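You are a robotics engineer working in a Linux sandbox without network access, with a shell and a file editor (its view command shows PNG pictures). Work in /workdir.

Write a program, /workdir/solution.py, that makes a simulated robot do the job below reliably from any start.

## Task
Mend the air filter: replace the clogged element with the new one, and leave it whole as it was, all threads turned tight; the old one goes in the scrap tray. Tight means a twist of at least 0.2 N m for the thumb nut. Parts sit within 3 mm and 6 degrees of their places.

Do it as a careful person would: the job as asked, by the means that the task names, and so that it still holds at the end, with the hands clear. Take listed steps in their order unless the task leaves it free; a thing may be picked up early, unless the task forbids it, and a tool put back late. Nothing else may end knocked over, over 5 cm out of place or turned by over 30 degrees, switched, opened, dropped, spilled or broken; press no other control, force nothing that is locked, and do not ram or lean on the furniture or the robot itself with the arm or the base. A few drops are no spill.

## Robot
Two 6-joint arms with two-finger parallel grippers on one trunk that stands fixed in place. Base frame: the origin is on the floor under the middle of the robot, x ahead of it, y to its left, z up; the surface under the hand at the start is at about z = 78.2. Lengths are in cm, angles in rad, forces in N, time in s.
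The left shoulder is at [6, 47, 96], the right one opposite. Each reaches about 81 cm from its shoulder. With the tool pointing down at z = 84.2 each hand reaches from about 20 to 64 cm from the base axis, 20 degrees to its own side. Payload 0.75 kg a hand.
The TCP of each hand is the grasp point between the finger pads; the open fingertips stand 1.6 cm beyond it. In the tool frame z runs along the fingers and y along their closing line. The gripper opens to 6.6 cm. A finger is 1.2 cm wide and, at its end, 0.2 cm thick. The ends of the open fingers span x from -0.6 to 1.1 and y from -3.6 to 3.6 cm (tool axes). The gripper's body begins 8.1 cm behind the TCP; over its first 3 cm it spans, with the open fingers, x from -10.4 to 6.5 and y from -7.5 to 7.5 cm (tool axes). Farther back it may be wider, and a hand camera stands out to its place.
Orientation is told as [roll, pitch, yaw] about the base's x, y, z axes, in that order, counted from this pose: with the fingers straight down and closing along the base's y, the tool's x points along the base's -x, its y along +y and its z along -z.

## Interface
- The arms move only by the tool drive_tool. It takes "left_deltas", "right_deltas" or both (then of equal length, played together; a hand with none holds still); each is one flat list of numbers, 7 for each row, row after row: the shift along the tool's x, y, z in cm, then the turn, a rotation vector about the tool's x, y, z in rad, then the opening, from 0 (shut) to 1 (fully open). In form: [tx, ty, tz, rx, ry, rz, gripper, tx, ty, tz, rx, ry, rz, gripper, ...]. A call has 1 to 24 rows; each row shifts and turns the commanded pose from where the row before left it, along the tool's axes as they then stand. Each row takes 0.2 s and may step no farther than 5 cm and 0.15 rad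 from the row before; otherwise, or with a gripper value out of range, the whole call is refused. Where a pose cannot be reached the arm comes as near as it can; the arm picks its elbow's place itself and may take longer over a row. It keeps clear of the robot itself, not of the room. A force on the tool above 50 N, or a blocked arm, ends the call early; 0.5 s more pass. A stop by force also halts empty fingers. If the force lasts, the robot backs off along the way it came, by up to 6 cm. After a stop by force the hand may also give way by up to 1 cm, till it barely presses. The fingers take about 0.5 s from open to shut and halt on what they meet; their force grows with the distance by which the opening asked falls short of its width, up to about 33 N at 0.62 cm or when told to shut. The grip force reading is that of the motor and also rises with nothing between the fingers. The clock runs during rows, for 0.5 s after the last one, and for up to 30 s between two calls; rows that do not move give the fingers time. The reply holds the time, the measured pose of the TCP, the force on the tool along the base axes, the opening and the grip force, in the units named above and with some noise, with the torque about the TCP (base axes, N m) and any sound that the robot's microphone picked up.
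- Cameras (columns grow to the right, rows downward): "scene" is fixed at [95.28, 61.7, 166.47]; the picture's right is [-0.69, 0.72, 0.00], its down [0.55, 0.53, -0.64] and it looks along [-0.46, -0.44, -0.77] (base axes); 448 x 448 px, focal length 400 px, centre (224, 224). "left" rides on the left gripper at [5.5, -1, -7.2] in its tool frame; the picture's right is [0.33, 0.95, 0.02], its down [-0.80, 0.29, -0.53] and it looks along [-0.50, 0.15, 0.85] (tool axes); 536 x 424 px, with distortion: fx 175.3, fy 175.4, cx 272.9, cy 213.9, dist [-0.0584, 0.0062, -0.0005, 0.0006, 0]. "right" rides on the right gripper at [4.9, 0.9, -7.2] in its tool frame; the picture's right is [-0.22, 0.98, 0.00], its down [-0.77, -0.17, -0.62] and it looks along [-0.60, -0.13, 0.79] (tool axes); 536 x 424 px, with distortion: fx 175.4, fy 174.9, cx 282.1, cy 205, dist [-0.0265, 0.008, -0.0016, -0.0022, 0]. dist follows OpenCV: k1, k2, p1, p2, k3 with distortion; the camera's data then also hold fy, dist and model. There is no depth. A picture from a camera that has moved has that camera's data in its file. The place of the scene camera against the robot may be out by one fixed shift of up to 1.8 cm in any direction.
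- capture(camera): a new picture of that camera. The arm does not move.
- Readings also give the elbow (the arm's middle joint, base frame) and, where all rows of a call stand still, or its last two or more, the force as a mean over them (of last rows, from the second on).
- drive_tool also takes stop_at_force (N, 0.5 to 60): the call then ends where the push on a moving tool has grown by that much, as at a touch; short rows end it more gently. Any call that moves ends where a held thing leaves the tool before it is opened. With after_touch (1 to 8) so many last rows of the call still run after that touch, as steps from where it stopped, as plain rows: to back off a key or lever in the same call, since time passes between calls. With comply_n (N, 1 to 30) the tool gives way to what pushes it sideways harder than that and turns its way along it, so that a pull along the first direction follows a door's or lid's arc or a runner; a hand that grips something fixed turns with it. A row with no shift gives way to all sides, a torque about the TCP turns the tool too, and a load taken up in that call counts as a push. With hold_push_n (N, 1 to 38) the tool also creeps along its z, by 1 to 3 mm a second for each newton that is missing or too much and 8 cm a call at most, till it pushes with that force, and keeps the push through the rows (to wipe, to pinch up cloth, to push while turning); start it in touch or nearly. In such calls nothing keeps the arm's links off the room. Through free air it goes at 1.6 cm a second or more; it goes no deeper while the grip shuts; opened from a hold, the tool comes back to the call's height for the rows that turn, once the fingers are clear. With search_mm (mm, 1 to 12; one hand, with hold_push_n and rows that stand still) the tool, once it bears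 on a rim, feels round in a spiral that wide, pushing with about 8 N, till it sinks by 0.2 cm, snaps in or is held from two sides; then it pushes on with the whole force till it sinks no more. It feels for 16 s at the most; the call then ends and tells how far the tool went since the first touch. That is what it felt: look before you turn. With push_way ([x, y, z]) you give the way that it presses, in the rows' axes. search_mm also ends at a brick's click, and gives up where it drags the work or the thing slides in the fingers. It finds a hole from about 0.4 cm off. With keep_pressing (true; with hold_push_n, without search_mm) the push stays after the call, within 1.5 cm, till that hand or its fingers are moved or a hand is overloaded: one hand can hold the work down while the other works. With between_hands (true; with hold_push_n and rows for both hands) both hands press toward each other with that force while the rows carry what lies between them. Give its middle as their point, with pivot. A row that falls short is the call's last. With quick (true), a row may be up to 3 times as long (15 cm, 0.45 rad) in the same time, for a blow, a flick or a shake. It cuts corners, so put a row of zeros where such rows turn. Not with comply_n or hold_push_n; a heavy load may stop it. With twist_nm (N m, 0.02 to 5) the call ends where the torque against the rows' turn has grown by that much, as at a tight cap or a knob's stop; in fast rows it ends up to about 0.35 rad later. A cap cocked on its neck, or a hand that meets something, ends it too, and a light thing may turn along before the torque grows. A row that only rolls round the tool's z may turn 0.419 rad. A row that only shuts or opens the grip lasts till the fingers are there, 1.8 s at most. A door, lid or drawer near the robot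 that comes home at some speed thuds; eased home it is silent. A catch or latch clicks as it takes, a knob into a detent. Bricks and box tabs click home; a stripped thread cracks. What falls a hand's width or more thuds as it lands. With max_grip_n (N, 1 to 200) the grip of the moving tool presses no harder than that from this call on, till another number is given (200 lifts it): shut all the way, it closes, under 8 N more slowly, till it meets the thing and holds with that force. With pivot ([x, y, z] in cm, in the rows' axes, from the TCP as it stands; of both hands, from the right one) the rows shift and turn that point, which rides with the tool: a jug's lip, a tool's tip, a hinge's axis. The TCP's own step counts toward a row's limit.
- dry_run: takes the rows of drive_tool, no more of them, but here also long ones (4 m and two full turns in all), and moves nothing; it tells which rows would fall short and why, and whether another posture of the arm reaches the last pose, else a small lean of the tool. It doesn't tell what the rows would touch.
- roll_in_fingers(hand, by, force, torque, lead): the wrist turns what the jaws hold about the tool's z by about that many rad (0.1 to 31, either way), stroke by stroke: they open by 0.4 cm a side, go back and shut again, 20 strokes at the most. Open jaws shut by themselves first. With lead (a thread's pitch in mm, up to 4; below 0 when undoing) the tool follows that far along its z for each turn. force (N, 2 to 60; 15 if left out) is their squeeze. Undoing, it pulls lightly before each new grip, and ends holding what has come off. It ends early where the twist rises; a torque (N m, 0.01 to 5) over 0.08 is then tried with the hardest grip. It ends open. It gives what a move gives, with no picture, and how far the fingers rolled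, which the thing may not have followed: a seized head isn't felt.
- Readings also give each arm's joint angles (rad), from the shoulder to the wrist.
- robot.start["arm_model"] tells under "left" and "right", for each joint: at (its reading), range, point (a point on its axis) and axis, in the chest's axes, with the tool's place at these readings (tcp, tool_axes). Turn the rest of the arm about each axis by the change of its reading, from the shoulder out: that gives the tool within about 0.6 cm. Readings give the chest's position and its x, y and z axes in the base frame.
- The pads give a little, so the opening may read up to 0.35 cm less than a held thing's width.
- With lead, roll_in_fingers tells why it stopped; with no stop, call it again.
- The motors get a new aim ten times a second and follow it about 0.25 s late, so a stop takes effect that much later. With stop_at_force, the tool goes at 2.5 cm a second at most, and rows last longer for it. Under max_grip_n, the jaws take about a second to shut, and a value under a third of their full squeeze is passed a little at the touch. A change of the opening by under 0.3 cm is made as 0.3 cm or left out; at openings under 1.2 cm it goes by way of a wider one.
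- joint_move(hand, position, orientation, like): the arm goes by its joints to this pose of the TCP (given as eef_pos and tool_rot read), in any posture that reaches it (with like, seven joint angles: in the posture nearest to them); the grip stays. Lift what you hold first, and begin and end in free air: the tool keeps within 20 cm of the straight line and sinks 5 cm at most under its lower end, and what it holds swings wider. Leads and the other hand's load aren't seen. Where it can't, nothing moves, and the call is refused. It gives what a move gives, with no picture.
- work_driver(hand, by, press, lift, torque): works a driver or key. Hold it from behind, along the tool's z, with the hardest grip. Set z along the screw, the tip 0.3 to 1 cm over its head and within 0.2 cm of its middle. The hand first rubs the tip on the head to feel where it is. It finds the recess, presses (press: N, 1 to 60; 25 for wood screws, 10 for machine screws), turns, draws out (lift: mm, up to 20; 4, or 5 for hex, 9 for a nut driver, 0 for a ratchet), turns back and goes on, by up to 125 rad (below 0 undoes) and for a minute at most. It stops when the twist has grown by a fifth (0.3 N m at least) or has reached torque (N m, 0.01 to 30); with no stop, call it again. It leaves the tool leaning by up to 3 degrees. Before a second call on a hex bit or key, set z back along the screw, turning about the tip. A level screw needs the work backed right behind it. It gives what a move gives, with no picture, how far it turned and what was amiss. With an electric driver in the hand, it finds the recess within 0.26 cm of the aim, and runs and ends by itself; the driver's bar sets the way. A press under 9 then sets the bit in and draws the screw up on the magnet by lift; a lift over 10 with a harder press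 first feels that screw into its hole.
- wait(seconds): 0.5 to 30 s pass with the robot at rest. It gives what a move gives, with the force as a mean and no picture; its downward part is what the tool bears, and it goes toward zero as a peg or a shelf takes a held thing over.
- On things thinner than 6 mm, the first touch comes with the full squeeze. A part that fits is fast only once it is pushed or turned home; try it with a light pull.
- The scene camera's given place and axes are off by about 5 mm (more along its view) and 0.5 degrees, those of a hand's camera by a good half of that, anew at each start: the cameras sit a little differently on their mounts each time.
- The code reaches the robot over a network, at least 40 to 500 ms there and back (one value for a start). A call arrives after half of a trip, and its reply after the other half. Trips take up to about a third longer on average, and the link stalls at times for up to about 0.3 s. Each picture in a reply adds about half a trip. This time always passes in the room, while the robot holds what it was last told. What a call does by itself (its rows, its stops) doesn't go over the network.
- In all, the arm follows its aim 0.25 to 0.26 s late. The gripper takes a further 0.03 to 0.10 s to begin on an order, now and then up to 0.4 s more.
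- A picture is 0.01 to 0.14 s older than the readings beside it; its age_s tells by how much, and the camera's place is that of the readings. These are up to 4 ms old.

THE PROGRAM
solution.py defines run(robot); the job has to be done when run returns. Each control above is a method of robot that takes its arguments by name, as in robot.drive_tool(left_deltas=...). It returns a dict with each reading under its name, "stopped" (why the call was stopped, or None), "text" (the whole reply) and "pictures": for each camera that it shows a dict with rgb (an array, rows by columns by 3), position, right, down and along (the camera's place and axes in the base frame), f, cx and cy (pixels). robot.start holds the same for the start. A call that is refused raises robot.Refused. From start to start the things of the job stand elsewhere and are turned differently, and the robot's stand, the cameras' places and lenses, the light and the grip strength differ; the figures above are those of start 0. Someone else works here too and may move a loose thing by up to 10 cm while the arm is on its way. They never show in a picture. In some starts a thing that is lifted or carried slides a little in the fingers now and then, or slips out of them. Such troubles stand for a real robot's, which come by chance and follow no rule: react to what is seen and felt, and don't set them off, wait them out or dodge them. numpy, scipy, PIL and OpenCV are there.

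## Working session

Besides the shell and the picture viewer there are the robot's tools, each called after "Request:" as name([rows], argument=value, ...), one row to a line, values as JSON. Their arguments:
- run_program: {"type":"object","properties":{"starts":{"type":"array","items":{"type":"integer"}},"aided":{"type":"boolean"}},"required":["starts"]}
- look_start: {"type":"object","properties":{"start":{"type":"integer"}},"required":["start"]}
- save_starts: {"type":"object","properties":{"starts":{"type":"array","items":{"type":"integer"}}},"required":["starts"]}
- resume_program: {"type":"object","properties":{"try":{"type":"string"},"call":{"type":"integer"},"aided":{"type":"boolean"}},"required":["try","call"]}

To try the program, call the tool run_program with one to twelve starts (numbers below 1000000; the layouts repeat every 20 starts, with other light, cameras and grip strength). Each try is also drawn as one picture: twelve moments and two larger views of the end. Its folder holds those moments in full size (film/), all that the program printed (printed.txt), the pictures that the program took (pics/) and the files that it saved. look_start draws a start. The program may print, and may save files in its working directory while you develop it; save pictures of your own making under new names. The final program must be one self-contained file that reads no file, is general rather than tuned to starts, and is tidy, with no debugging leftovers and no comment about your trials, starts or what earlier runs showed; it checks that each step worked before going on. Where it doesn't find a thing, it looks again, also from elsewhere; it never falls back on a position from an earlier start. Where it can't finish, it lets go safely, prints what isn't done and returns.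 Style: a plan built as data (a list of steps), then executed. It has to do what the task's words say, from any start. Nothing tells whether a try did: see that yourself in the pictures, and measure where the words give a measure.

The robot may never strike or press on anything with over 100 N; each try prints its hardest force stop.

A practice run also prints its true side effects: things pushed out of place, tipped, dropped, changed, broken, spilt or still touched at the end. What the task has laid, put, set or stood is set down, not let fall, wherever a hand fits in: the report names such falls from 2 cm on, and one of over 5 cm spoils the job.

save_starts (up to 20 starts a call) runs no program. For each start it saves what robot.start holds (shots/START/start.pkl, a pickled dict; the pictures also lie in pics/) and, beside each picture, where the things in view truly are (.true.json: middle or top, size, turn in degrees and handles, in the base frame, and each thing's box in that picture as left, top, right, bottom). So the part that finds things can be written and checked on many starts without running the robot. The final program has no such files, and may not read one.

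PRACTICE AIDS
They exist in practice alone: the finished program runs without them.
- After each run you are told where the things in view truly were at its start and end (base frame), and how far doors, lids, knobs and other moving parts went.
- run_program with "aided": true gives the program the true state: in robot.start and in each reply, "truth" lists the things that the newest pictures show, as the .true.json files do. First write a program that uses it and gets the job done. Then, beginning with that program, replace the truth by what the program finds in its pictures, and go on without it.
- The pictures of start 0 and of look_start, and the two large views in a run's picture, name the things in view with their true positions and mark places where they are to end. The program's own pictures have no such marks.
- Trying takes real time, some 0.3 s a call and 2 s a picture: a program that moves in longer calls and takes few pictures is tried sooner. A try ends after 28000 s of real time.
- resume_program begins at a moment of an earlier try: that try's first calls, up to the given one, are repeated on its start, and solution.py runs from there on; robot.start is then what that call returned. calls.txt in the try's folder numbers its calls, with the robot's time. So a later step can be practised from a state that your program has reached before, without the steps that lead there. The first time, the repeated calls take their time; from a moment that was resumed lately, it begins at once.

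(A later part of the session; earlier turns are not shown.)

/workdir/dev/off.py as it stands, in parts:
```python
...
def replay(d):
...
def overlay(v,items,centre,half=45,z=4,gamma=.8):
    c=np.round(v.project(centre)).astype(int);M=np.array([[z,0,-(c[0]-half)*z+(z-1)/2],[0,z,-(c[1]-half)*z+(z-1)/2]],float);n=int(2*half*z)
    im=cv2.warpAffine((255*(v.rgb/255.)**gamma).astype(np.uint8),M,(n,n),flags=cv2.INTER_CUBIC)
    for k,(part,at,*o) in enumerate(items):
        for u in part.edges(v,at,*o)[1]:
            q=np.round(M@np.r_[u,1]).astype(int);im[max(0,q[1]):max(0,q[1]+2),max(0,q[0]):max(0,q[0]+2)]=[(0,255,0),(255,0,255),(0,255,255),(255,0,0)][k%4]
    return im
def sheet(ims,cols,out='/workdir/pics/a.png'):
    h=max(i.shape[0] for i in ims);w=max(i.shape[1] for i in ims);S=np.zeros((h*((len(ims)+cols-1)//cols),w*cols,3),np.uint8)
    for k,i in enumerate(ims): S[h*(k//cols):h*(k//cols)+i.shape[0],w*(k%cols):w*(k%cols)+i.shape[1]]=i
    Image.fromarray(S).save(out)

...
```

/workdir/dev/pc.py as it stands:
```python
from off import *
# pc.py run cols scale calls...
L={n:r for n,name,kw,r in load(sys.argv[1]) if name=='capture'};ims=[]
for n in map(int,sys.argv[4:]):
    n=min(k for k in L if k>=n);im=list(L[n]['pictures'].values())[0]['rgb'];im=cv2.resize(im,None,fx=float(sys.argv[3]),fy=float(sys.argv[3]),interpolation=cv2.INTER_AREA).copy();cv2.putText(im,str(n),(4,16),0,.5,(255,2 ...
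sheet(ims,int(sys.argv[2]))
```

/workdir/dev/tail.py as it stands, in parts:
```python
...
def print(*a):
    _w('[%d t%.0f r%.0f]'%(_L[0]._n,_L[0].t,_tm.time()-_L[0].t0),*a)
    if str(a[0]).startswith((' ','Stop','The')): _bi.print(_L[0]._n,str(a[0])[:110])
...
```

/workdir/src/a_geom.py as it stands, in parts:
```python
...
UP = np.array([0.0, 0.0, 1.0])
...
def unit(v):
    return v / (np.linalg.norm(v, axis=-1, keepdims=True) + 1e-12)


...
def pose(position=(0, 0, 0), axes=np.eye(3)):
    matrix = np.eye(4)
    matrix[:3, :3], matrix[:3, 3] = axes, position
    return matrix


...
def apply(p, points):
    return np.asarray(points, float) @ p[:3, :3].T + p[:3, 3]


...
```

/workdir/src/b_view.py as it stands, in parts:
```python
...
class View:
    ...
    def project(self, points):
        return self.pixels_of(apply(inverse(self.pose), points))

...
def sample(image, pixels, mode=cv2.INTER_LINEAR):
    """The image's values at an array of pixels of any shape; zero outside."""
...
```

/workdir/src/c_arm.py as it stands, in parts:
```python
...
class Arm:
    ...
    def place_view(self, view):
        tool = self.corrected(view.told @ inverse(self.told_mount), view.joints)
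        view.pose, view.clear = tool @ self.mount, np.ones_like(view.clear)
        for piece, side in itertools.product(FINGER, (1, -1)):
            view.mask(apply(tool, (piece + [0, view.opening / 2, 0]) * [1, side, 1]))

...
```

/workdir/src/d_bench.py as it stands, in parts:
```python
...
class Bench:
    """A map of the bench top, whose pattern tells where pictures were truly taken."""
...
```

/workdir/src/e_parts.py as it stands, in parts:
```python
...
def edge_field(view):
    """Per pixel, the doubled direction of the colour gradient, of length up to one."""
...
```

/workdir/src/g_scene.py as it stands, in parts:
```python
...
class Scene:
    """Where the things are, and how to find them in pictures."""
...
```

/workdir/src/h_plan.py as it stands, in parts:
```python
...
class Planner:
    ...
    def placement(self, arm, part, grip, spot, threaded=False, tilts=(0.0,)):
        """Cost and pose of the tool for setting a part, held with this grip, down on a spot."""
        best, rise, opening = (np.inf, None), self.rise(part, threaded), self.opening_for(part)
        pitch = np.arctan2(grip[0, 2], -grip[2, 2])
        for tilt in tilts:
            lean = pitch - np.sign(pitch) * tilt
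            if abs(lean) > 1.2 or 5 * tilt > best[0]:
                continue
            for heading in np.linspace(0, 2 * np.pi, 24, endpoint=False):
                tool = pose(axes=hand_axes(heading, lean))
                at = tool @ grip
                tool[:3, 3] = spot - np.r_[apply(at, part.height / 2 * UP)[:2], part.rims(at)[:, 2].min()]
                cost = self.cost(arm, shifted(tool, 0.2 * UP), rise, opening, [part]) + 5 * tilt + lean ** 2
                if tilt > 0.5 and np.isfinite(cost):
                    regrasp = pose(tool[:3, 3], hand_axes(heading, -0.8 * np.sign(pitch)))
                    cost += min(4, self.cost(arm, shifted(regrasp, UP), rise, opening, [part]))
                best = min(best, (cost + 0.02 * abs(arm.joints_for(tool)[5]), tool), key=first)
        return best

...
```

```bash
cd /workdir && wc -l src/*.py; cut -c1-170 runs/012_start25/notes.txt | head -150
```

```text
  113 src/a_geom.py
   73 src/b_view.py
  223 src/c_arm.py
  201 src/d_bench.py
  228 src/e_parts.py
   30 src/f_things.py
  199 src/g_scene.py
  157 src/h_plan.py
  211 src/i_hand.py
  270 src/j_job.py
 1705 total
[0 t0 r0] find the filter, the new element and the tray
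    58 new element search 6 [42.22 23.86 79.27] tilt 3 0.75 | true [42.0, 24.1] z0 79.5 tilt 0 yaw 45.0
[58 t76 r77] unscrew the thumb nut
    64 filter 2 [34.49 11.15 78.52] tilt 0 0.55 | true [34.3, 11.6] z0 78.6 tilt 0 yaw -112.0
    64 thumb nut 2 [34.52 11.14 89.26] tilt 0 0.75 | true [34.3, 11.6] z0 89.5 tilt 0 yaw -86.0
    67 filter 1 [34.54 11.16 78.52] tilt 0 0.67 | true [34.3, 11.6] z0 78.6 tilt 0 yaw -112.0
    67 thumb nut 1 [34.52 11.15 89.26] tilt 0 0.73 | true [34.3, 11.6] z0 89.5 tilt 0 yaw -86.0
    83 filter 2 [34.54 11.17 78.52] tilt 0 0.62 | true [34.3, 11.6] z0 78.6 tilt 0 yaw -112.0
    83 thumb nut 2 [34.54 11.16 89.43] tilt 0 0.75 | true [34.3, 11.6] z0 89.6 tilt 0 yaw -143.0
    83 proud  [34.54 11.16 89.43] tilt 0 0.15 
    94 filter 2 [34.54 11.14 78.52] tilt 0 0.63 | true [34.3, 11.6] z0 78.6 tilt 0 yaw -112.0
    94 thumb nut 2 [34.54 11.14 89.53] tilt 0 0.75 | true [34.3, 11.6] z0 89.7 tilt 0 yaw 161.0
    94 proud  [34.54 11.14 89.53] tilt 0 0.24 
    108 filter 2 [34.55 11.15 78.52] tilt 0 0.63 | true [34.3, 11.6] z0 78.6 tilt 0 yaw -112.0
    108 thumb nut 2 [34.56 11.15 89.63] tilt 0 0.76 | true [34.3, 11.6] z0 89.8 tilt 0 yaw 105.0
    108 proud  [34.56 11.15 89.63] tilt 0 0.35 
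    119 filter 2 [34.56 11.15 78.52] tilt 0 0.64 | true [34.3, 11.6] z0 78.6 tilt 0 yaw -112.0
    119 thumb nut 2 [34.56 11.15 89.73] tilt 0 0.76 | true [34.3, 11.6] z0 89.9 tilt 0 yaw 49.0
    119 proud  [34.56 11.15 89.73] tilt 0 0.45 
    131 filter 2 [34.56 11.15 78.52] tilt 0 0.64 | true [34.3, 11.6] z0 78.6 tilt 0 yaw -112.0
    131 thumb nut 2 [34.54 11.16 89.8 ] tilt 0 0.76 | true [34.3, 11.6] z0 90.0 tilt 0 yaw -7.0
    131 proud  [34.54 11.16 89.8 ] tilt 0 0.52 
    145 filter 2 [34.55 11.15 78.52] tilt 0 0.65 | true [34.3, 11.6] z0 78.6 tilt 0 yaw -112.0
    145 thumb nut 2 [34.59 11.16 89.9 ] tilt 0 0.77 | true [34.4, 11.6] z0 90.1 tilt 0 yaw -63.0
    145 proud  [34.59 11.16 89.9 ] tilt 0 0.62 
    154 filter 2 [34.55 11.15 78.52] tilt 0 0.63 | true [34.3, 11.6] z0 78.6 tilt 0 yaw -112.0
    154 thumb nut 2 [34.54 11.16 89.9 ] tilt 0 0.75 | true [34.4, 11.6] z0 90.1 tilt 0 yaw -120.0
    154 proud  [34.54 11.16 89.9 ] tilt 0 0.62 
    167 filter 2 [34.56 11.14 78.52] tilt 0 0.65 | true [34.3, 11.6] z0 78.6 tilt 0 yaw -112.0
    167 thumb nut 2 [34.58 11.16 89.9 ] tilt 0 0.77 | true [34.4, 11.6] z0 90.1 tilt 0 yaw -176.0
    167 proud  [34.58 11.16 89.9 ] tilt 0 0.62 
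    174 filter 2 [34.52 11.16 78.52] tilt 0 0.52 | true [34.3, 11.6] z0 78.6 tilt 0 yaw -112.0
    174 thumb nut 2 [34.57 11.17 89.84] tilt 0 0.75 | true [34.4, 11.6] z0 90.1 tilt 0 yaw -176.0
[174 t289 r338] lay the thumb nut aside
    174 pick left  [34.57 11.17 91.74] tilt 0 0.82 
    177 filter 1 [34.55 11.12 78.52] tilt 0 0.66 | true [34.3, 11.6] z0 78.6 tilt 0 yaw -112.0
    177 thumb nut 1 [34.59 11.16 89.84] tilt 0 0.65 | true [34.4, 11.6] z0 90.1 tilt 0 yaw -176.0
    181 filter 1 [34.54 11.13 78.52] tilt 0 0.65 | true [34.3, 11.6] z0 78.6 tilt 0 yaw -112.0
    181 thumb nut 1 [34.56 11.17 89.84] tilt 0 0.66 | true [34.3, 11.6] z0 90.1 tilt 0 yaw -176.0
    183 thumb nut held [34.52 11.21 92.1 ] tilt 1 0.65 | true [34.3, 11.7] z0 92.3 tilt 0 yaw -175.0
    183 put  [46.96 11.98 80.28] tilt 0 0.39 
  [186 joint_move] heard: thud | stopped (left hand): the held thing left the tool; the commanded pose is now the measured one
[186 t308 r356]   the thumb nut slipped out of the fingers
    195 filter 2 [34.53 11.12 78.52] tilt 0 0.50 | true [34.3, 11.6] z0 78.6 tilt 0 yaw -112.0
    202 thumb nut 2 [47.35 11.89 78.47] tilt 0 0.70 | true [47.1, 12.4] z0 78.6 tilt 0 yaw -133.0
[202 t332 r372] lay the bowl aside
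    202 pick left  [34.53 11.12 88.77] tilt 0 0.50 
    206 filter 1 [34.49 11.12 78.52] tilt 0 0.64 | true [34.3, 11.6] z0 78.6 tilt 0 yaw -112.0
    206 bowl 1 [33.42 11.86 82.3 ] tilt 0 0.30 | true [34.3, 11.7] z0 82.4 tilt 0 yaw 134.0
    212 bowl 1 [34.5  11.12 82.3 ] tilt 0 0.24 | true [34.3, 11.5] z0 82.4 tilt 0 yaw 135.0
    214 bowl held [33.9  10.62 91.91] tilt 8 0.22 | true [34.1, 11.3] z0 91.7 tilt 0 yaw 135.0
    214 regrip  [ 0.72 -1.01  0.27] tilt 8 0.00 
    214 put  [29.48  0.19 85.03] tilt 8 0.50 
    218 bowl held [30.66 -1.81 86.57] tilt 17 0.26 | true [30.5, -0.7] z0 86.0 tilt 6 yaw 144.0
    218 regrip  [ 0.11 -0.13 -0.03] tilt 1 0.00 
    220 bowl held [30.87 -1.6  80.68] tilt 16 0.32 | true [30.5, -0.6] z0 80.1 tilt 5 yaw 144.0
    220 regrip  [ 0.22 -0.01  0.02] tilt 1 0.00 
    221 down  [30.93 -1.69 79.18] tilt 16 -0.06 
    229 bowl 2 [31.03 -1.49 78.36] tilt 0 0.44 | true [30.8, -1.0] z0 78.6 tilt 0 yaw 143.0
[229 t377 r415] lay the retainer aside
    229 pick left  [34.35 11.19 89.47] tilt 9 1.25 
    234 filter 1 [34.49 11.14 78.52] tilt 0 0.68 | true [34.3, 11.6] z0 78.6 tilt 0 yaw -112.0
    234 retainer 1 [34.47 11.13 87.21] tilt 0 0.49 | true [34.3, 11.6] z0 87.3 tilt 0 yaw -112.0
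    240 filter 1 [34.52 11.14 78.52] tilt 0 0.67 | true [34.3, 11.6] z0 78.6 tilt 0 yaw -112.0
    240 retainer 1 [34.56 11.1  87.21] tilt 0 0.48 | true [34.3, 11.6] z0 87.3 tilt 0 yaw -112.0
  [241 drive_tool] stopped in row 6 (left hand): the held thing left the tool; the commanded pose is now the measured one
[241 t399 r435]   the retainer slipped out of the fingers
    250 filter 2 [34.51 11.14 78.52] tilt 0 0.62 | true [34.3, 11.6] z0 78.6 tilt 0 yaw -112.0
    256 filter 2 [34.5  11.12 78.52] tilt 0 0.63 | true [34.3, 11.6] z0 78.6 tilt 0 yaw -112.0
    256 retainer 2 [34.54 11.14 87.09] tilt 0 0.64 | true [34.4, 11.6] z0 87.3 tilt 0 yaw -112.0
    256 pick left  [34.41 11.23 89.35] tilt 9 1.33 
    259 filter 1 [34.51 11.14 78.52] tilt 0 0.70 | true [34.3, 11.6] z0 78.6 tilt 0 yaw -112.0
    259 retainer 1 [34.55 11.16 87.09] tilt 0 0.51 | true [34.4, 11.6] z0 87.3 tilt 0 yaw -112.0
    265 filter 1 [34.51 11.18 78.52] tilt 0 0.65 | true [34.3, 11.6] z0 78.6 tilt 0 yaw -112.0
    265 retainer 1 [34.68 11.13 87.09] tilt 0 0.43 | true [34.3, 11.6] z0 87.3 tilt 0 yaw -118.0
    267 retainer held [34.65 11.28 91.47] tilt 2 0.64 | true [34.4, 11.8] z0 91.7 tilt 0 yaw -118.0
    267 put  [51.06 20.79 81.34] tilt 9 0.61 
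    271 retainer held [50.96 21.25 83.18] tilt 19 0.63 | true [50.8, 21.5] z0 82.7 tilt 17 yaw -141.0
    273 retainer held [50.69 21.22 80.2 ] tilt 19 0.59 | true [50.6, 21.5] z0 79.6 tilt 18 yaw -141.0
    274 down  [50.82 21.2  79.07] tilt 18 -0.01 
    282 retainer 2 [50.7  21.05 78.55] tilt 0 0.79 | true [50.5, 21.5] z0 78.6 tilt 0 yaw -137.0
[282 t460 r485] put the clogged element in the scrap tray
    282 pick right  [34.33 10.77 86.68] tilt 27 1.12 
    287 filter 1 [34.53 11.13 78.52] tilt 0 0.63 | true [34.3, 11.6] z0 78.6 tilt 0 yaw -112.0
    287 clogged element 1 [34.46 11.1  82.3 ] tilt 0 0.64 | true [34.3, 11.6] z0 82.4 tilt 0 yaw -113.0
    291 filter 1 [34.55 11.13 78.52] tilt 0 0.58 | true [34.3, 11.6] z0 78.6 tilt 0 yaw -112.0
    291 clogged element 1 [34.52 11.03 82.3 ] tilt 0 0.51 | true [34.4, 11.6] z0 82.4 tilt 0 yaw -113.0
    293 clogged element held [34.5  10.85 91.12] tilt 2 0.66 | true [34.4, 11.4] z0 91.1 tilt 3 yaw -113.0
    293 regrip  [0.05 0.12 0.01] tilt 2 0.00 
    300 tray  [ 41.75 -13.5   78.49] tilt 0 0.56 | true [41.4, -13.0] z0 78.6 tilt 0 yaw -83.0
    300 put  [ 42.79 -13.8   83.23] tilt 24 0.20 
    302 clogged element held [ 40.09 -13.18  85.61] tilt 49 0.70 | true [41.7, -13.3] z0 84.1 tilt 47 yaw 175.0
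    302 regrip  [-0.11  0.03 -0.06] tilt 1 0.00 
    304 clogged element held [ 40.07 -12.94  81.57] tilt 49 0.69 | true [41.7, -13.1] z0 80.1 tilt 47 yaw 176.0
    305 down  [ 40.01 -12.86  80.37] tilt 49 0.13 
    313 clogged element 2 [ 39.31 -13.3   79.95] tilt 50 0.04 | true [43.2, -14.4] z0 78.4 tilt 90 yaw -110.0
    325 clogged element search 3 [47.67 11.95 79.39] tilt 44 0.34 | true [43.2, -14.4] z0 78.4 tilt 90 yaw -110.0
    325 clogged element search 3 [50.24 20.56 78.64] tilt 14 0.41 | true [43.2, -14.4] z0 78.4 tilt 90 yaw -110.0
    325 clogged element search 3 [ 20.46 -10.14  79.42] tilt 43 0.27 | true [43.2, -14.4] z0 78.4 tilt 90 yaw -110.0
    325 clogged element search 3 [ 21.03 -13.87  79.76] tilt 47 0.35 | true [43.2, -14.4] z0 78.4 tilt 90 yaw -110.0
    325 clogged element search 4 [45.13 -6.24 80.08] tilt 41 0.23 | true [43.2, -14.4] z0 78.4 tilt 90 yaw -110.0
    325 clogged element search 2 [25.57  3.51 78.41] tilt 46 0.41 | true [43.2, -14.4] z0 78.4 tilt 90 yaw -110.0
    325 clogged element search 4 [ 40.38 -21.87  80.55] tilt 64 0.30 | true [43.2, -14.4] z0 78.4 tilt 90 yaw -110.0
    325 clogged element search 3 [34.38  9.35 81.4 ] tilt 90 0.57 | true [43.2, -14.4] z0 78.4 tilt 90 yaw -110.0
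    332 clogged element 2 [34.21  8.93 81.44] tilt 91 0.31 | true [43.2, -14.4] z0 78.4 tilt 90 yaw -110.0
    392 clogged element search 6 [50.36 21.14 79.68] tilt 45 0.34 | true [43.2, -14.4] z0 78.4 tilt 90 yaw -110.0
    392 clogged element search 6 [47.34 11.48 79.31] tilt 23 0.26 | true [43.2, -14.4] z0 78.4 tilt 90 yaw -110.0
    392 clogged element search 6 [42.11 23.77 79.16] tilt 2 0.72 | true [43.2, -14.4] z0 78.4 tilt 90 yaw -110.0
    401 clogged element 2 [42.15 23.65 79.31] tilt 0 0.75 | true [43.2, -14.4] z0 78.4 tilt 90 yaw -110.0
    412 tray  [ 42.   -13.    78.49] tilt 0 0.62 | true [41.4, -13.0] z0 78.6 tilt 0 yaw -83.0
    412 pick left  [42.38 23.25 83.69] tilt 27 1.93 
    417 clogged element 1 [42.18 23.65 79.31] tilt 0 0.81 | true [43.2, -14.4] z0 78.4 tilt 90 yaw -110.0
    421 clogged element 1 [42.21 23.65 79.31] tilt 0 0.75 | true [43.2, -14.4] z0 78.4 tilt 90 yaw -110.0
    423 clogged element held [41.95 23.76 84.45] tilt 1 0.76 | true [43.2, -14.4] z0 78.4 tilt 90 yaw -110.0
    431 tray  [ 42.25 -14.75  78.49] tilt 0 0.54 | true [41.4, -13.0] z0 78.6 tilt 0 yaw -83.0
    431 put  [ 27.91 -10.39  82.85] tilt 27 10.06 
    435 clogged element held [ 30.7  -12.19  85.97] tilt 61 0.61 | true [43.2, -14.4] z0 78.4 tilt 90 yaw -110.0
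    435 regrip  [ 0.26 -0.41  0.07] tilt 7 0.00 
    437 clogged element held [ 30.7  -11.89  81.12] tilt 52 0.53 | true [43.2, -14.4] z0 78.4 tilt 90 yaw -110.0
    438 down  [ 30.85 -12.06  80.01] tilt 54 0.06 
    446 clogged element 2 [ 30.06 -11.72  79.12] tilt 54 0.14 | true [43.2, -14.4] z0 78.4 tilt 90 yaw -110.0
    458 clogged element search 2 [44.28 10.25 79.9 ] tilt 43 0.38 | true [43.2, -14.4] z0 78.4 tilt 90 yaw -110.0
    458 clogged element search 2 [50.48 20.88 79.27] tilt 27 0.32 | true [43.2, -14.4] z0 78.4 tilt 90 yaw -110.0
    458 clogged element search 2 [38.46 22.36 79.79] tilt 67 0.43 | true [43.2, -14.4] z0 78.4 tilt 90 yaw -110.0
    458 clogged element search 2 [46.07 -6.66 79.77] tilt 45 0.32 | true [43.2, -14.4] z0 78.4 tilt 90 yaw -110.0
    458 clogged element search 3 [ 45.38 -16.03  80.34] tilt 94 0.31 | true [43.2, -14.4] z0 78.4 tilt 90 yaw -110.0
    458 clogged element search 4 [ 45.84 -15.83  80.62] tilt 91 0.71 | true [43.2, -14.4] z0 78.4 tilt 90 yaw -110.0
    465 clogged element 2 [ 45.85 -15.79  80.65] tilt 90 0.54 | true [43.2, -14.4] z0 78.4 tilt 90 yaw -110.0
    476 tray  [ 42.   -13.25  78.49] tilt 0 0.63 | true [41.4, -13.0] z0 78.6 tilt 0 yaw -83.0
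[476 t759 r722] fit the new element
    476 pick left  [42.13 23.64 83.76] tilt 3 0.00 
    481 new element 1 [42.62 24.45 79.27] tilt 3 0.12 | true [27.1, -9.6] z0 78.2 tilt 90 yaw 60.0
[481 t768 r728]   the new element is not where it was
    491 filter 2 [34.55 11.13 78.52] tilt 0 0.57 | true [34.3, 11.6] z0 78.6 tilt 0 yaw -112.0
    500 new element 2 [41.56 24.36 79.04] tilt 0 0.03 | true [27.1, -9.6] z0 78.2 tilt 90 yaw 60.0
    517 new element search 4 [47.79 11.73 78.75] tilt 1 0.33 | true [27.1, -9.6] z0 78.2 tilt 90 yaw 60.0
    517 new element search 4 [50.89 20.88 78.49] tilt 24 0.43 | true [27.1, -9.6] z0 78.2 tilt 90 yaw 60.0
    517 new element search 2 [73.72 18.58 79.42] tilt 32 0.31 | true [27.1, -9.6] z0 78.2 tilt 90 yaw 60.0
    517 new element search 4 [43.36 30.31 78.66] tilt 21 0.22 | true [27.1, -9.6] z0 78.2 tilt 90 yaw 60.0
    517 new element search 3 [44.87 -5.06 78.68] tilt 35 0.41 | true [27.1, -9.6] z0 78.2 tilt 90 yaw 60.0
    517 new element search 2 [21.63  7.98 79.43] tilt 72 0.32 | true [27.1, -9.6] z0 78.2 tilt 90 yaw 60.0
    517 new element search 4 [44.37 23.42 78.72] tilt 86 0.20 | true [27.1, -9.6] z0 78.2 tilt 90 yaw 60.0
    517 new element search 3 [44.88 -4.86 78.77] tilt 38 0.47 | true [27.1, -9.6] z0 78.2 tilt 90 yaw 60.0
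    524 new element 2 [45.36 -5.51 79.64] tilt 37 0.07 | true [27.1, -9.6] z0 78.2 tilt 90 yaw 60.0
    584 new element search 6 [50.59 21.53 79.21] tilt 44 0.37 | true [27.1, -9.6] z0 78.2 tilt 90 yaw 60.0
    584 new element search 6 [47.31 11.46 79.29] tilt 22 0.24 | true [27.1, -9.6] z0 78.2 tilt 90 yaw 60.0
    584 new element search 6 [25.13 -8.91 80.32] tilt 91 0.68 | true [27.1, -9.6] z0 78.2 tilt 90 yaw 60.0
    591 new element 2 [25.2  -8.88 80.17] tilt 91 0.59 | true [27.1, -9.6] z0 78.2 tilt 90 yaw 60.0
    591 pick right  [25.93 -9.3  80.96] tilt 35 1.82 
    596 new element 1 [25.22 -8.87 80.17] tilt 91 0.72 | true [27.1, -9.6] z0 78.2 tilt 90 yaw 60.0
```

```bash
cd /workdir && tail -n +151 runs/012_start25/notes.txt | cut -c1-330 | head -8; echo; grep -v "filter [0-9]\|thumb nut [12] " runs/012_start27/notes.txt | cut -c1-150 | awk 'NR<22 || NR>44'; grep "filter 2" runs/012_start27/notes.txt | awk '{printf "%s:%s ",$1,$NF}'
```

```text
    601 new element 1 [25.29 -8.75 80.17] tilt 91 0.67 | true [27.1, -9.6] z0 78.2 tilt 90 yaw 59.0
    603 new element held [ 29.5  -11.42  85.2 ] tilt 89 0.64 | true [27.1, -9.8] z0 83.3 tilt 90 yaw 59.0
    603 put  [32.72 10.54 85.2 ] tilt 54 1.18 
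    607 new element held [36.74 11.83 95.19] tilt 108 0.67 | true [34.2, 11.5] z0 91.8 tilt 110 yaw 99.0
    607 regrip  [-0.16  0.06 -0.  ] tilt 0 0.00 
    607 filter 1 [34.41 11.03 78.52] tilt 0 0.38 | true [34.3, 11.6] z0 78.6 tilt 0 yaw -112.0
  [608 drive_tool] right hand out of reach, approached as far as the arm can: row 14 (row 14: joint 5 at its end (1 is at the shoulder); short by 0.4 cm and 0.052 rad)
[608 t965 r882]   the right arm stopped: out of reach

[0 t0 r0] find the filter, the new element and the tray
    58 new element search 6 [58.32 25.37 77.99] tilt 2 0.70 | true [58.1, 25.4] z0 78.0 tilt 0 yaw -155.0
[58 t62 r69] unscrew the thumb nut
    64 shift  [-2.25  2.25  0.  ] tilt 0 0.00 
    102 proud  [45.59  6.9  88.74] tilt 0 0.25 
    112 proud  [45.58  6.91 88.82] tilt 0 0.33 
    124 proud  [45.54  6.91 88.89] tilt 0 0.40 
    137 proud  [45.56  6.89 89.04] tilt 0 0.55 
    147 proud  [45.58  6.89 89.15] tilt 0 0.66 
    160 proud  [45.54  6.89 89.24] tilt 0 0.75 
    169 proud  [45.54  6.93 89.27] tilt 0 0.78 
    183 proud  [45.57  6.88 89.27] tilt 0 0.79 
[191 t271 r334] lay the thumb nut aside
    191 pick left  [45.38  6.89 91.22] tilt 9 0.80 
    200 thumb nut held [45.43  6.94 91.44] tilt 0 0.68 | true [45.4, 7.0] z0 91.4 tilt 0 yaw -68.0
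    200 put  [50.01 19.11 79.28] tilt 9 0.45 
    204 thumb nut held [50.11 18.84 81.47] tilt 17 0.69 | true [50.0, 19.2] z0 80.9 tilt 18 yaw 16.0
    206 thumb nut held [49.97 18.67 78.63] tilt 18 0.70 | true [49.9, 19.0] z0 78.1 tilt 18 yaw 16.0
    207 down  [49.97 18.66 77.34] tilt 18 0.01 
[215 t300 r364] lay the bowl aside
    215 pick left  [45.4   6.98 87.88] tilt 9 0.98 
    353 down  [49.04 28.05 84.63] tilt 179 0.10 
    365 bowl 2 [48.18 27.64 84.44] tilt 176 0.12 | true [44.3, 21.4] z0 77.1 tilt 0 yaw -106.0
    377 bowl search 2 [75.77 35.96 84.13] tilt 138 0.25 | true [44.3, 21.4] z0 77.1 tilt 0 yaw -106.0
    377 bowl search 3 [56.86  6.79 79.57] tilt 89 0.17 | true [44.3, 21.4] z0 77.1 tilt 0 yaw -106.0
    377 bowl search 3 [61.03 25.57 83.12] tilt 115 0.32 | true [44.3, 21.4] z0 77.1 tilt 0 yaw -106.0
    387 bowl 2 [61.47 25.67 83.74] tilt 113 0.17 | true [44.3, 21.4] z0 77.1 tilt 0 yaw -106.0
    447 bowl search 6 [44.42 21.36 84.16] tilt 180 0.46 | true [44.3, 21.4] z0 77.1 tilt 0 yaw -106.0
    454 bowl 2 [44.4  21.33 84.17] tilt 179 0.42 | true [44.3, 21.4] z0 77.1 tilt 0 yaw -106.0
    454 pick left  [43.68 21.08 79.11] tilt 44 14.86 
    459 bowl 1 [44.31 21.32 84.17] tilt 179 0.28 | true [44.3, 21.4] z0 77.1 tilt 0 yaw -106.0
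    465 bowl 1 [44.36 21.26 84.17] tilt 179 0.30 | true [44.3, 21.3] z0 77.1 tilt 0 yaw -106.0
    467 bowl held [44.4  21.33 92.04] tilt 178 0.48 | true [44.2, 21.3] z0 84.9 tilt 0 yaw -106.0
    467 regrip  [-0.12  0.05 -0.06] tilt 1 0.00 
    467 put  [48.24 27.55 79.41] tilt 44 13.48 
    471 bowl held [49.02 28.21 92.37] tilt 178 0.47 | true [48.9, 28.1] z0 85.2 tilt 1 yaw -93.0
    473 bowl held [49.12 28.03 85.66] tilt 179 0.37 | true [49.0, 28.0] z0 78.5 tilt 1 yaw -93.0
    474 down  [49.11 28.03 84.24] tilt 177 -0.35 
    484 bowl 2 [48.98 27.99 84.19] tilt 180 0.42 | true [48.9, 28.1] z0 77.1 tilt 0 yaw -93.0
    484 pick left  [48.27 27.75 79.13] tilt 45 14.86 
    489 bowl 1 [49.04 28.09 84.19] tilt 180 0.31 | true [48.9, 28.1] z0 77.1 tilt 0 yaw -93.0
    494 bowl 1 [49.05 28.02 84.19] tilt 180 0.36 | true [48.9, 28.0] z0 77.1 tilt 0 yaw -93.0
    496 bowl held [49.04 28.18 92.  ] tilt 179 0.55 | true [48.9, 28.2] z0 84.9 tilt 0 yaw -93.0
    496 put  [48.46 27.66 79.68] tilt 44 13.39 
    498 bowl held [48.9  28.17 92.17] tilt 179 0.51 | true [48.7, 28.1] z0 85.0 tilt 1 yaw -82.0
    500 bowl held [48.97 28.06 85.71] tilt 179 0.37 | true [48.9, 28.0] z0 78.5 tilt 1 yaw -82.0
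    501 down  [49.08 28.05 84.23] tilt 179 -0.29 
    511 bowl 2 [48.97 27.95 84.17] tilt 180 0.41 | true [48.9, 28.0] z0 77.1 tilt 0 yaw -82.0
    511 pick left  [48.42 27.66 79.21] tilt 36 14.89 
    516 bowl 1 [48.92 27.93 84.17] tilt 180 0.37 | true [48.9, 28.0] z0 77.1 tilt 0 yaw -82.0
    520 bowl 1 [48.93 27.89 84.17] tilt 180 0.23 | true [49.0, 27.9] z0 77.1 tilt 1 yaw -81.0
    522 bowl held [49.05 28.05 92.05] tilt 179 0.42 | true [48.9, 28.0] z0 84.9 tilt 1 yaw -82.0
    522 regrip  [-0.22 -0.02 -0.01] tilt 0 0.00 
    522 put  [48.72 27.93 79.76] tilt 54 14.61 
    524 bowl held [47.77 27.79 92.47] tilt 162 0.47 | true [48.7, 28.1] z0 84.7 tilt 17 yaw -94.0
    526 bowl held [48.07 27.68 86.13] tilt 167 0.46 | true [48.7, 27.9] z0 78.1 tilt 18 yaw -94.0
    526 regrip  [-0.23 -0.02 -0.09] tilt 4 0.00 
    527 down  [48.13 27.65 84.86] tilt 167 -0.00 
    537 bowl 2 [48.74 27.6  84.4 ] tilt 167 0.10 | true [50.1, 28.3] z0 77.1 tilt 0 yaw -95.0
    549 bowl search 1 [69.2  34.43 84.31] tilt 133 0.28 | true [50.1, 28.3] z0 77.1 tilt 0 yaw -95.0
    549 bowl search 2 [54.73  8.32 79.48] tilt 68 0.21 | true [50.1, 28.3] z0 77.1 tilt 0 yaw -95.0
    549 bowl search 2 [42.58 46.92 82.29] tilt 114 0.38 | true [50.1, 28.3] z0 77.1 tilt 0 yaw -95.0
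    557 bowl 2 [42.83 47.55 83.02] tilt 113 0.09 | true [50.1, 28.3] z0 77.1 tilt 0 yaw -95.0
    617 bowl search 6 [50.22 28.26 84.22] tilt 180 0.52 | true [50.1, 28.3] z0 77.1 tilt 0 yaw -95.0
    626 bowl 2 [50.22 28.24 84.13] tilt 179 0.39 | true [50.1, 28.3] z0 77.1 tilt 0 yaw -95.0
    626 pick left  [49.64 27.97 79.17] tilt 35 14.91 
    629 bowl 1 [50.4  28.41 84.13] tilt 179 0.25 | true [50.1, 28.3] z0 77.1 tilt 0 yaw -95.0
[629 t808 r767]   the bowl is not where it was
    648 bowl 2 [50.21 28.24 84.09] tilt 179 0.38 | true [50.1, 28.3] z0 77.1 tilt 0 yaw -95.0
    648 pick left  [49.64 27.95 79.13] tilt 35 14.89 
    651 bowl 1 [50.44 28.4  84.09] tilt 179 0.27 | true [50.1, 28.3] z0 77.1 tilt 0 yaw -95.0
    657 bowl 1 [50.05 28.23 84.09] tilt 179 0.07 | true [50.2, 28.4] z0 77.1 tilt 0 yaw -95.0
    659 bowl held [50.18 28.43 92.07] tilt 178 0.51 | true [50.0, 28.4] z0 84.9 tilt 0 yaw -96.0
    659 regrip  [ 0.18 -0.04 -0.17] tilt 1 0.00 
    659 put  [49.17 28.05 79.82] tilt 53 14.46 
    661 bowl held [47.98 27.94 92.52] tilt 165 0.44 | true [48.9, 28.2] z0 84.6 tilt 17 yaw -105.0
    663 bowl held [47.79 27.74 86.02] tilt 164 0.50 | true [48.7, 28.0] z0 78.1 tilt 17 yaw -105.0
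    664 down  [47.86 27.71 84.75] tilt 164 -0.14 
    674 bowl 2 [48.61 27.66 84.33] tilt 165 0.10 | true [49.7, 28.1] z0 77.1 tilt 0 yaw -107.0
    686 bowl search 1 [74.12 35.47 79.71] tilt 65 0.24 | true [49.7, 28.1] z0 77.1 tilt 0 yaw -107.0
    686 bowl search 2 [53.28 10.79 83.4 ] tilt 135 0.23 | true [49.7, 28.1] z0 77.1 tilt 0 yaw -107.0
    686 bowl search 2 [42.49 46.76 82.4 ] tilt 114 0.43 | true [49.7, 28.1] z0 77.1 tilt 0 yaw -107.0
    693 bowl 2 [42.94 47.46 82.82] tilt 113 0.07 | true [49.7, 28.1] z0 77.1 tilt 0 yaw -107.0
    753 bowl search 6 [49.79 28.04 84.23] tilt 179 0.50 | true [49.7, 28.1] z0 77.1 tilt 0 yaw -107.0
    762 bowl 2 [49.78 28.03 84.12] tilt 180 0.37 | true [49.7, 28.1] z0 77.1 tilt 0 yaw -107.0
    762 pick left  [49.25 27.71 79.16] tilt 36 14.90 
    765 bowl 1 [50.14 28.35 84.12] tilt 180 0.27 | true [49.7, 28.1] z0 77.1 tilt 0 yaw -107.0
    770 bowl 1 [50.03 28.54 84.12] tilt 180 0.25 | true [49.6, 28.1] z0 77.1 tilt 0 yaw -107.0
    772 bowl held [49.93 28.69 92.27] tilt 173 0.37 | true [49.4, 28.3] z0 84.6 tilt 1 yaw -107.0
    772 regrip  [-0.06  0.04 -0.6 ] tilt 8 0.00 
[772 t981 r911] Stopped: there is no room for the bowl. Not done: lay the bowl aside; lay the retainer aside; put the clogged element in the scrap tra
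64:-78.0 83:-87.0 102:-87.0 112:-87.0 124:-87.0 137:-87.0 147:-87.0 160:-87.0 169:-87.0 183:-87.0 191:-87.0 639:-87.0 
```

```bash
cd /workdir && cat > dev/ld.py <<'E'
import pickle,numpy as np,cv2
def load(d):
    out=[]
    with open(d+'/log.pkl','rb') as f:
        while True:
            try: out.append(pickle.load(f))
            except Exception: break
            for p in out[-1][3].get('pictures',{}).values():
                if p['rgb'].ndim<3: p['rgb']=cv2.imdecode(p['rgb'],1)
    return out
E
python dev/pc.py runs/012_start25 4 0.75 181 183 206 212 214 240 265 267 316 319 322 325; python - <<'E'
import sys;sys.path.insert(0,'/workdir/dev')
from ld import load
for n,name,kw,r in load('/workdir/runs/012_start25'):
    if 179<=n<=187 or 238<=n<=242 or 263<=n<=266: print(n,name,r['time_s'],r.get('left_eef_pos'),r.get('left_gripper_width'),r.get('left_gripper_force'),r.get('left_ft_force'))
E
```

```text
179 drive_tool 297.7 [34.41, 11.44, 91.76] 4.99 0.1 [1.1, -0.7, 1.7]
180 drive_tool 300.0 [34.37, 11.49, 91.6] 2.75 12.0 [0.4, 0.4, 2.5]Traceback (most recent call last):
  File "<stdin>", line 4, in <module>
KeyError: 'time_s'
```

View /workdir/pics/a.png

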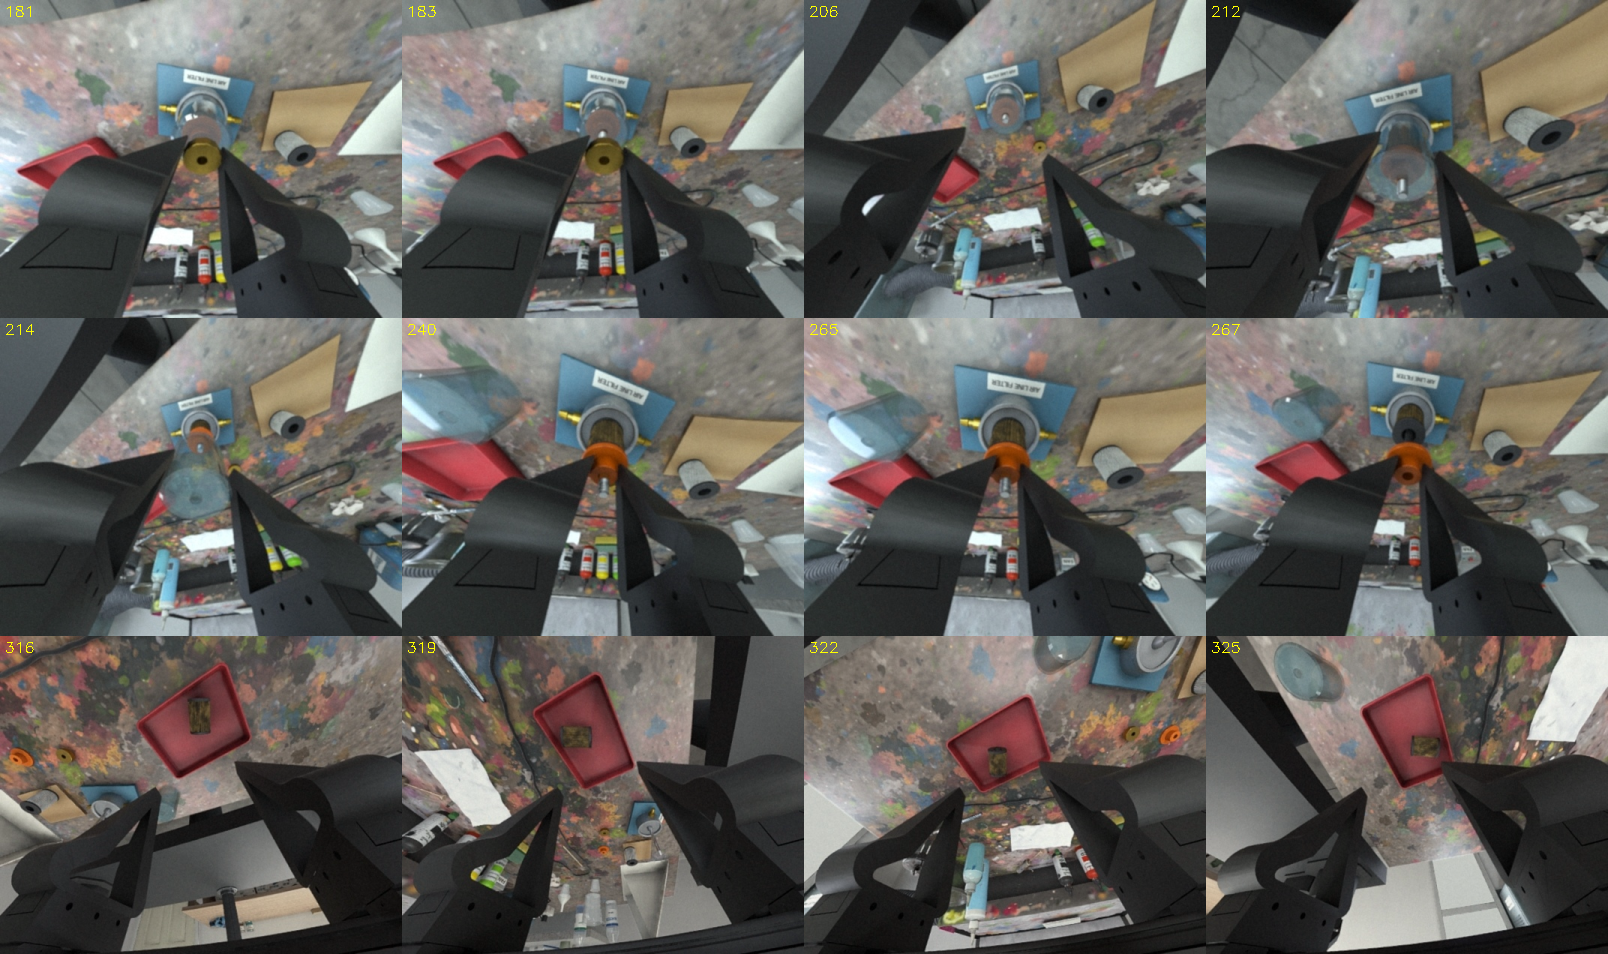

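```bash
cd /workdir && sed -i 's/pitch = np.arctan2(grip\[0, 2\], -grip\[2, 2\])/pitch = np.arctan2(-grip[0, 2], -grip[2, 2])/' src/h_plan.py && cat >> dev/off.py <<'E'
TN={'thumb nut':'thumb nut','bowl':'filter bowl','retainer':'element retainer','clogged element':'clogged element','new element':'new element'}
def restore(d):
    """scene, views by call, offset truth->my frame"""
    arms,views,T=replay(d);st=pickle.load(open(d+'/state.pkl','rb'));b=Bench();b.height=st['height'];b.tones=st['tones'].astype(np.float32);b.bare=st['bare']
    for a,k in zip(arms,st['arms']): a.__dict__.update(k)
    for v in views: v.arm.place_view(v)
    sc=Scene(b,views[:18]);t=views[17].truth.get('air filter base');off=None
    if t: off=sc.base.pose[:3,3]-np.r_[t['centre'][:2],t['foot_top_z'][0]]
    sc.final=st['poses'];sc.arms=arms
    return sc,{v.call:v for v in views},off
def true_pose(sc,v,name,off):
    t=v.truth[TN[name]];return pose(np.array(t['centre'])+off-sc.parts[name].height/2*UP)
E
cat > dev/u8.py <<'E'
from off import *
ims=[];acc=[]
for d,cs in (('runs/012_start25',(206,212,214,226,229,240)),('runs/012_start27',(451,454,459,467,471,481,484))):
    sc,V,off=restore(d);p=sc.parts['bowl'];s=sc.scale
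    for c in cs:
        v=V[c];g=true_pose(sc,v,'bowl',off);ims.append(overlay(v,[],apply(g,5*UP),half=85,z=2.3,gamma=1))
        if c in (206,212,240): continue
        # edge strength of rings (r,z)
        A=np.zeros((90,70));a=np.linspace(0,2*np.pi,120,endpoint=False)
        for i,z in enumerate(np.arange(90)*.1-.6):
            for j,r in enumerate(np.arange(70)*.05+.05):
                P=apply(g,s*np.c_[r*np.cos(a),r*np.sin(a),z+0*a]);u=v.project(P);t=unit(v.project(P+.02*np.c_[-np.sin(a),np.cos(a),0*a])-u);n=t[:,::-1]*[1,-1]
                A[i,j]=(sample(edge_field(v),u)*np.c_[n[:,0]**2-n[:,1]**2,2*n[:,0]*n[:,1]]).sum(1).mean()
        acc.append(A)
A=np.mean(acc,0);print('r',np.arange(48,61)*.05+.05)
for i in list(range(3,10))+list(range(73,84)): print('%.1f'%(i*.1-.6),A[i,48:61],A[i,6:11])
sheet(ims[:12],4)
E
python dev/u8.py
```

```text
Traceback (most recent call last):
  File "/workdir/dev/u8.py", line 6, in <module>
    v=V[c];g=true_pose(sc,v,'bowl',off);ims.append(overlay(v,[],apply(g,5*UP),half=85,z=2.3,gamma=1))
      ~^^^
KeyError: 481
```

View /workdir/pics/a.png

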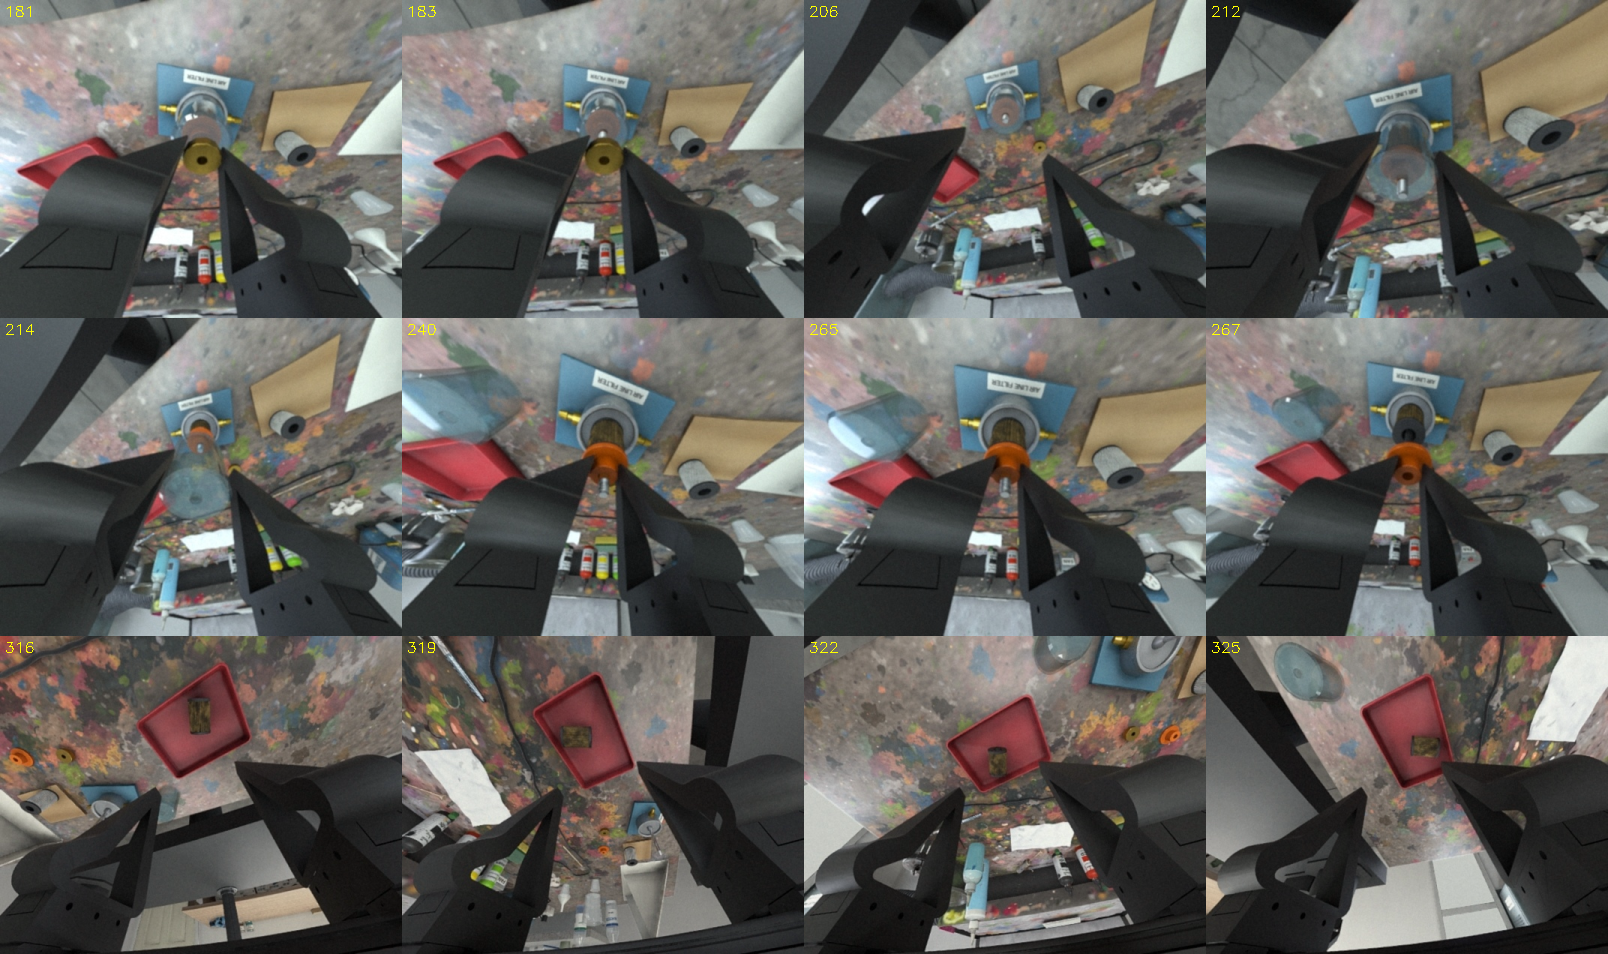

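```bash
cd /workdir && sed -i 's/v=V\[c\];/v=V[min(V,key=lambda k:abs(k-c))];/' dev/u8.py && python dev/u8.py
```

```text
r [2.45 2.5  2.55 2.6  2.65 2.7  2.75 2.8  2.85 2.9  2.95 3.   3.05]
-0.3 [0.14 0.12 0.12 0.12 0.14 0.14 0.13 0.11 0.09 0.06 0.04 0.03 0.01] [0.01 0.01 0.01 0.01 0.01]
-0.2 [0.14 0.14 0.13 0.13 0.14 0.14 0.15 0.13 0.1  0.07 0.04 0.03 0.01] [0.   0.01 0.02 0.02 0.02]
-0.1 [0.15 0.15 0.14 0.13 0.14 0.15 0.15 0.14 0.1  0.07 0.04 0.03 0.02] [-0.01 -0.    0.01  0.02  0.03]
0.0 [0.16 0.15 0.12 0.11 0.11 0.13 0.14 0.14 0.11 0.07 0.05 0.03 0.02] [0.01 0.02 0.03 0.03 0.03]
0.1 [0.14 0.13 0.11 0.09 0.1  0.11 0.13 0.13 0.11 0.08 0.05 0.03 0.02] [-0.    0.01  0.02  0.02  0.02]
0.2 [0.13 0.12 0.1  0.09 0.09 0.1  0.11 0.11 0.09 0.07 0.05 0.03 0.02] [0.02 0.02 0.02 0.02 0.03]
0.3 [0.12 0.11 0.1  0.09 0.08 0.08 0.09 0.09 0.08 0.05 0.03 0.02 0.01] [0.02 0.02 0.02 0.02 0.03]
6.7 [0.22 0.21 0.21 0.22 0.23 0.26 0.28 0.27 0.24 0.21 0.18 0.16 0.14] [0.14 0.12 0.12 0.13 0.14]
6.8 [0.27 0.27 0.26 0.25 0.26 0.27 0.29 0.27 0.25 0.22 0.2  0.16 0.12] [0.16 0.18 0.18 0.18 0.17]
6.9 [0.35 0.33 0.28 0.25 0.24 0.26 0.29 0.3  0.28 0.24 0.19 0.14 0.1 ] [0.17 0.21 0.26 0.28 0.25]
7.0 [0.32 0.32 0.28 0.25 0.25 0.3  0.33 0.34 0.29 0.23 0.17 0.12 0.08] [0.2  0.25 0.27 0.27 0.24]
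7.1 [0.32 0.33 0.3  0.27 0.27 0.3  0.33 0.32 0.26 0.19 0.12 0.08 0.06] [0.16 0.2  0.26 0.31 0.3 ]
7.2 [0.35 0.38 0.35 0.32 0.29 0.26 0.24 0.22 0.19 0.16 0.11 0.08 0.06] [0.19 0.26 0.33 0.37 0.34]
7.3 [0.39 0.4  0.36 0.29 0.24 0.2  0.19 0.18 0.16 0.13 0.09 0.07 0.06] [0.21 0.31 0.37 0.38 0.33]
7.4 [0.35 0.36 0.32 0.26 0.21 0.17 0.15 0.13 0.12 0.1  0.09 0.07 0.06] [0.2  0.29 0.34 0.34 0.28]
7.5 [0.29 0.3  0.3  0.24 0.19 0.15 0.13 0.12 0.12 0.1  0.08 0.07 0.06] [0.21 0.25 0.27 0.25 0.21]
7.6 [0.26 0.27 0.25 0.22 0.17 0.13 0.11 0.11 0.12 0.11 0.1  0.08 0.07] [0.21 0.22 0.2  0.17 0.15]
7.7 [0.22 0.24 0.23 0.2  0.16 0.13 0.1  0.08 0.09 0.1  0.09 0.09 0.08] [0.18 0.16 0.13 0.1  0.09]
```

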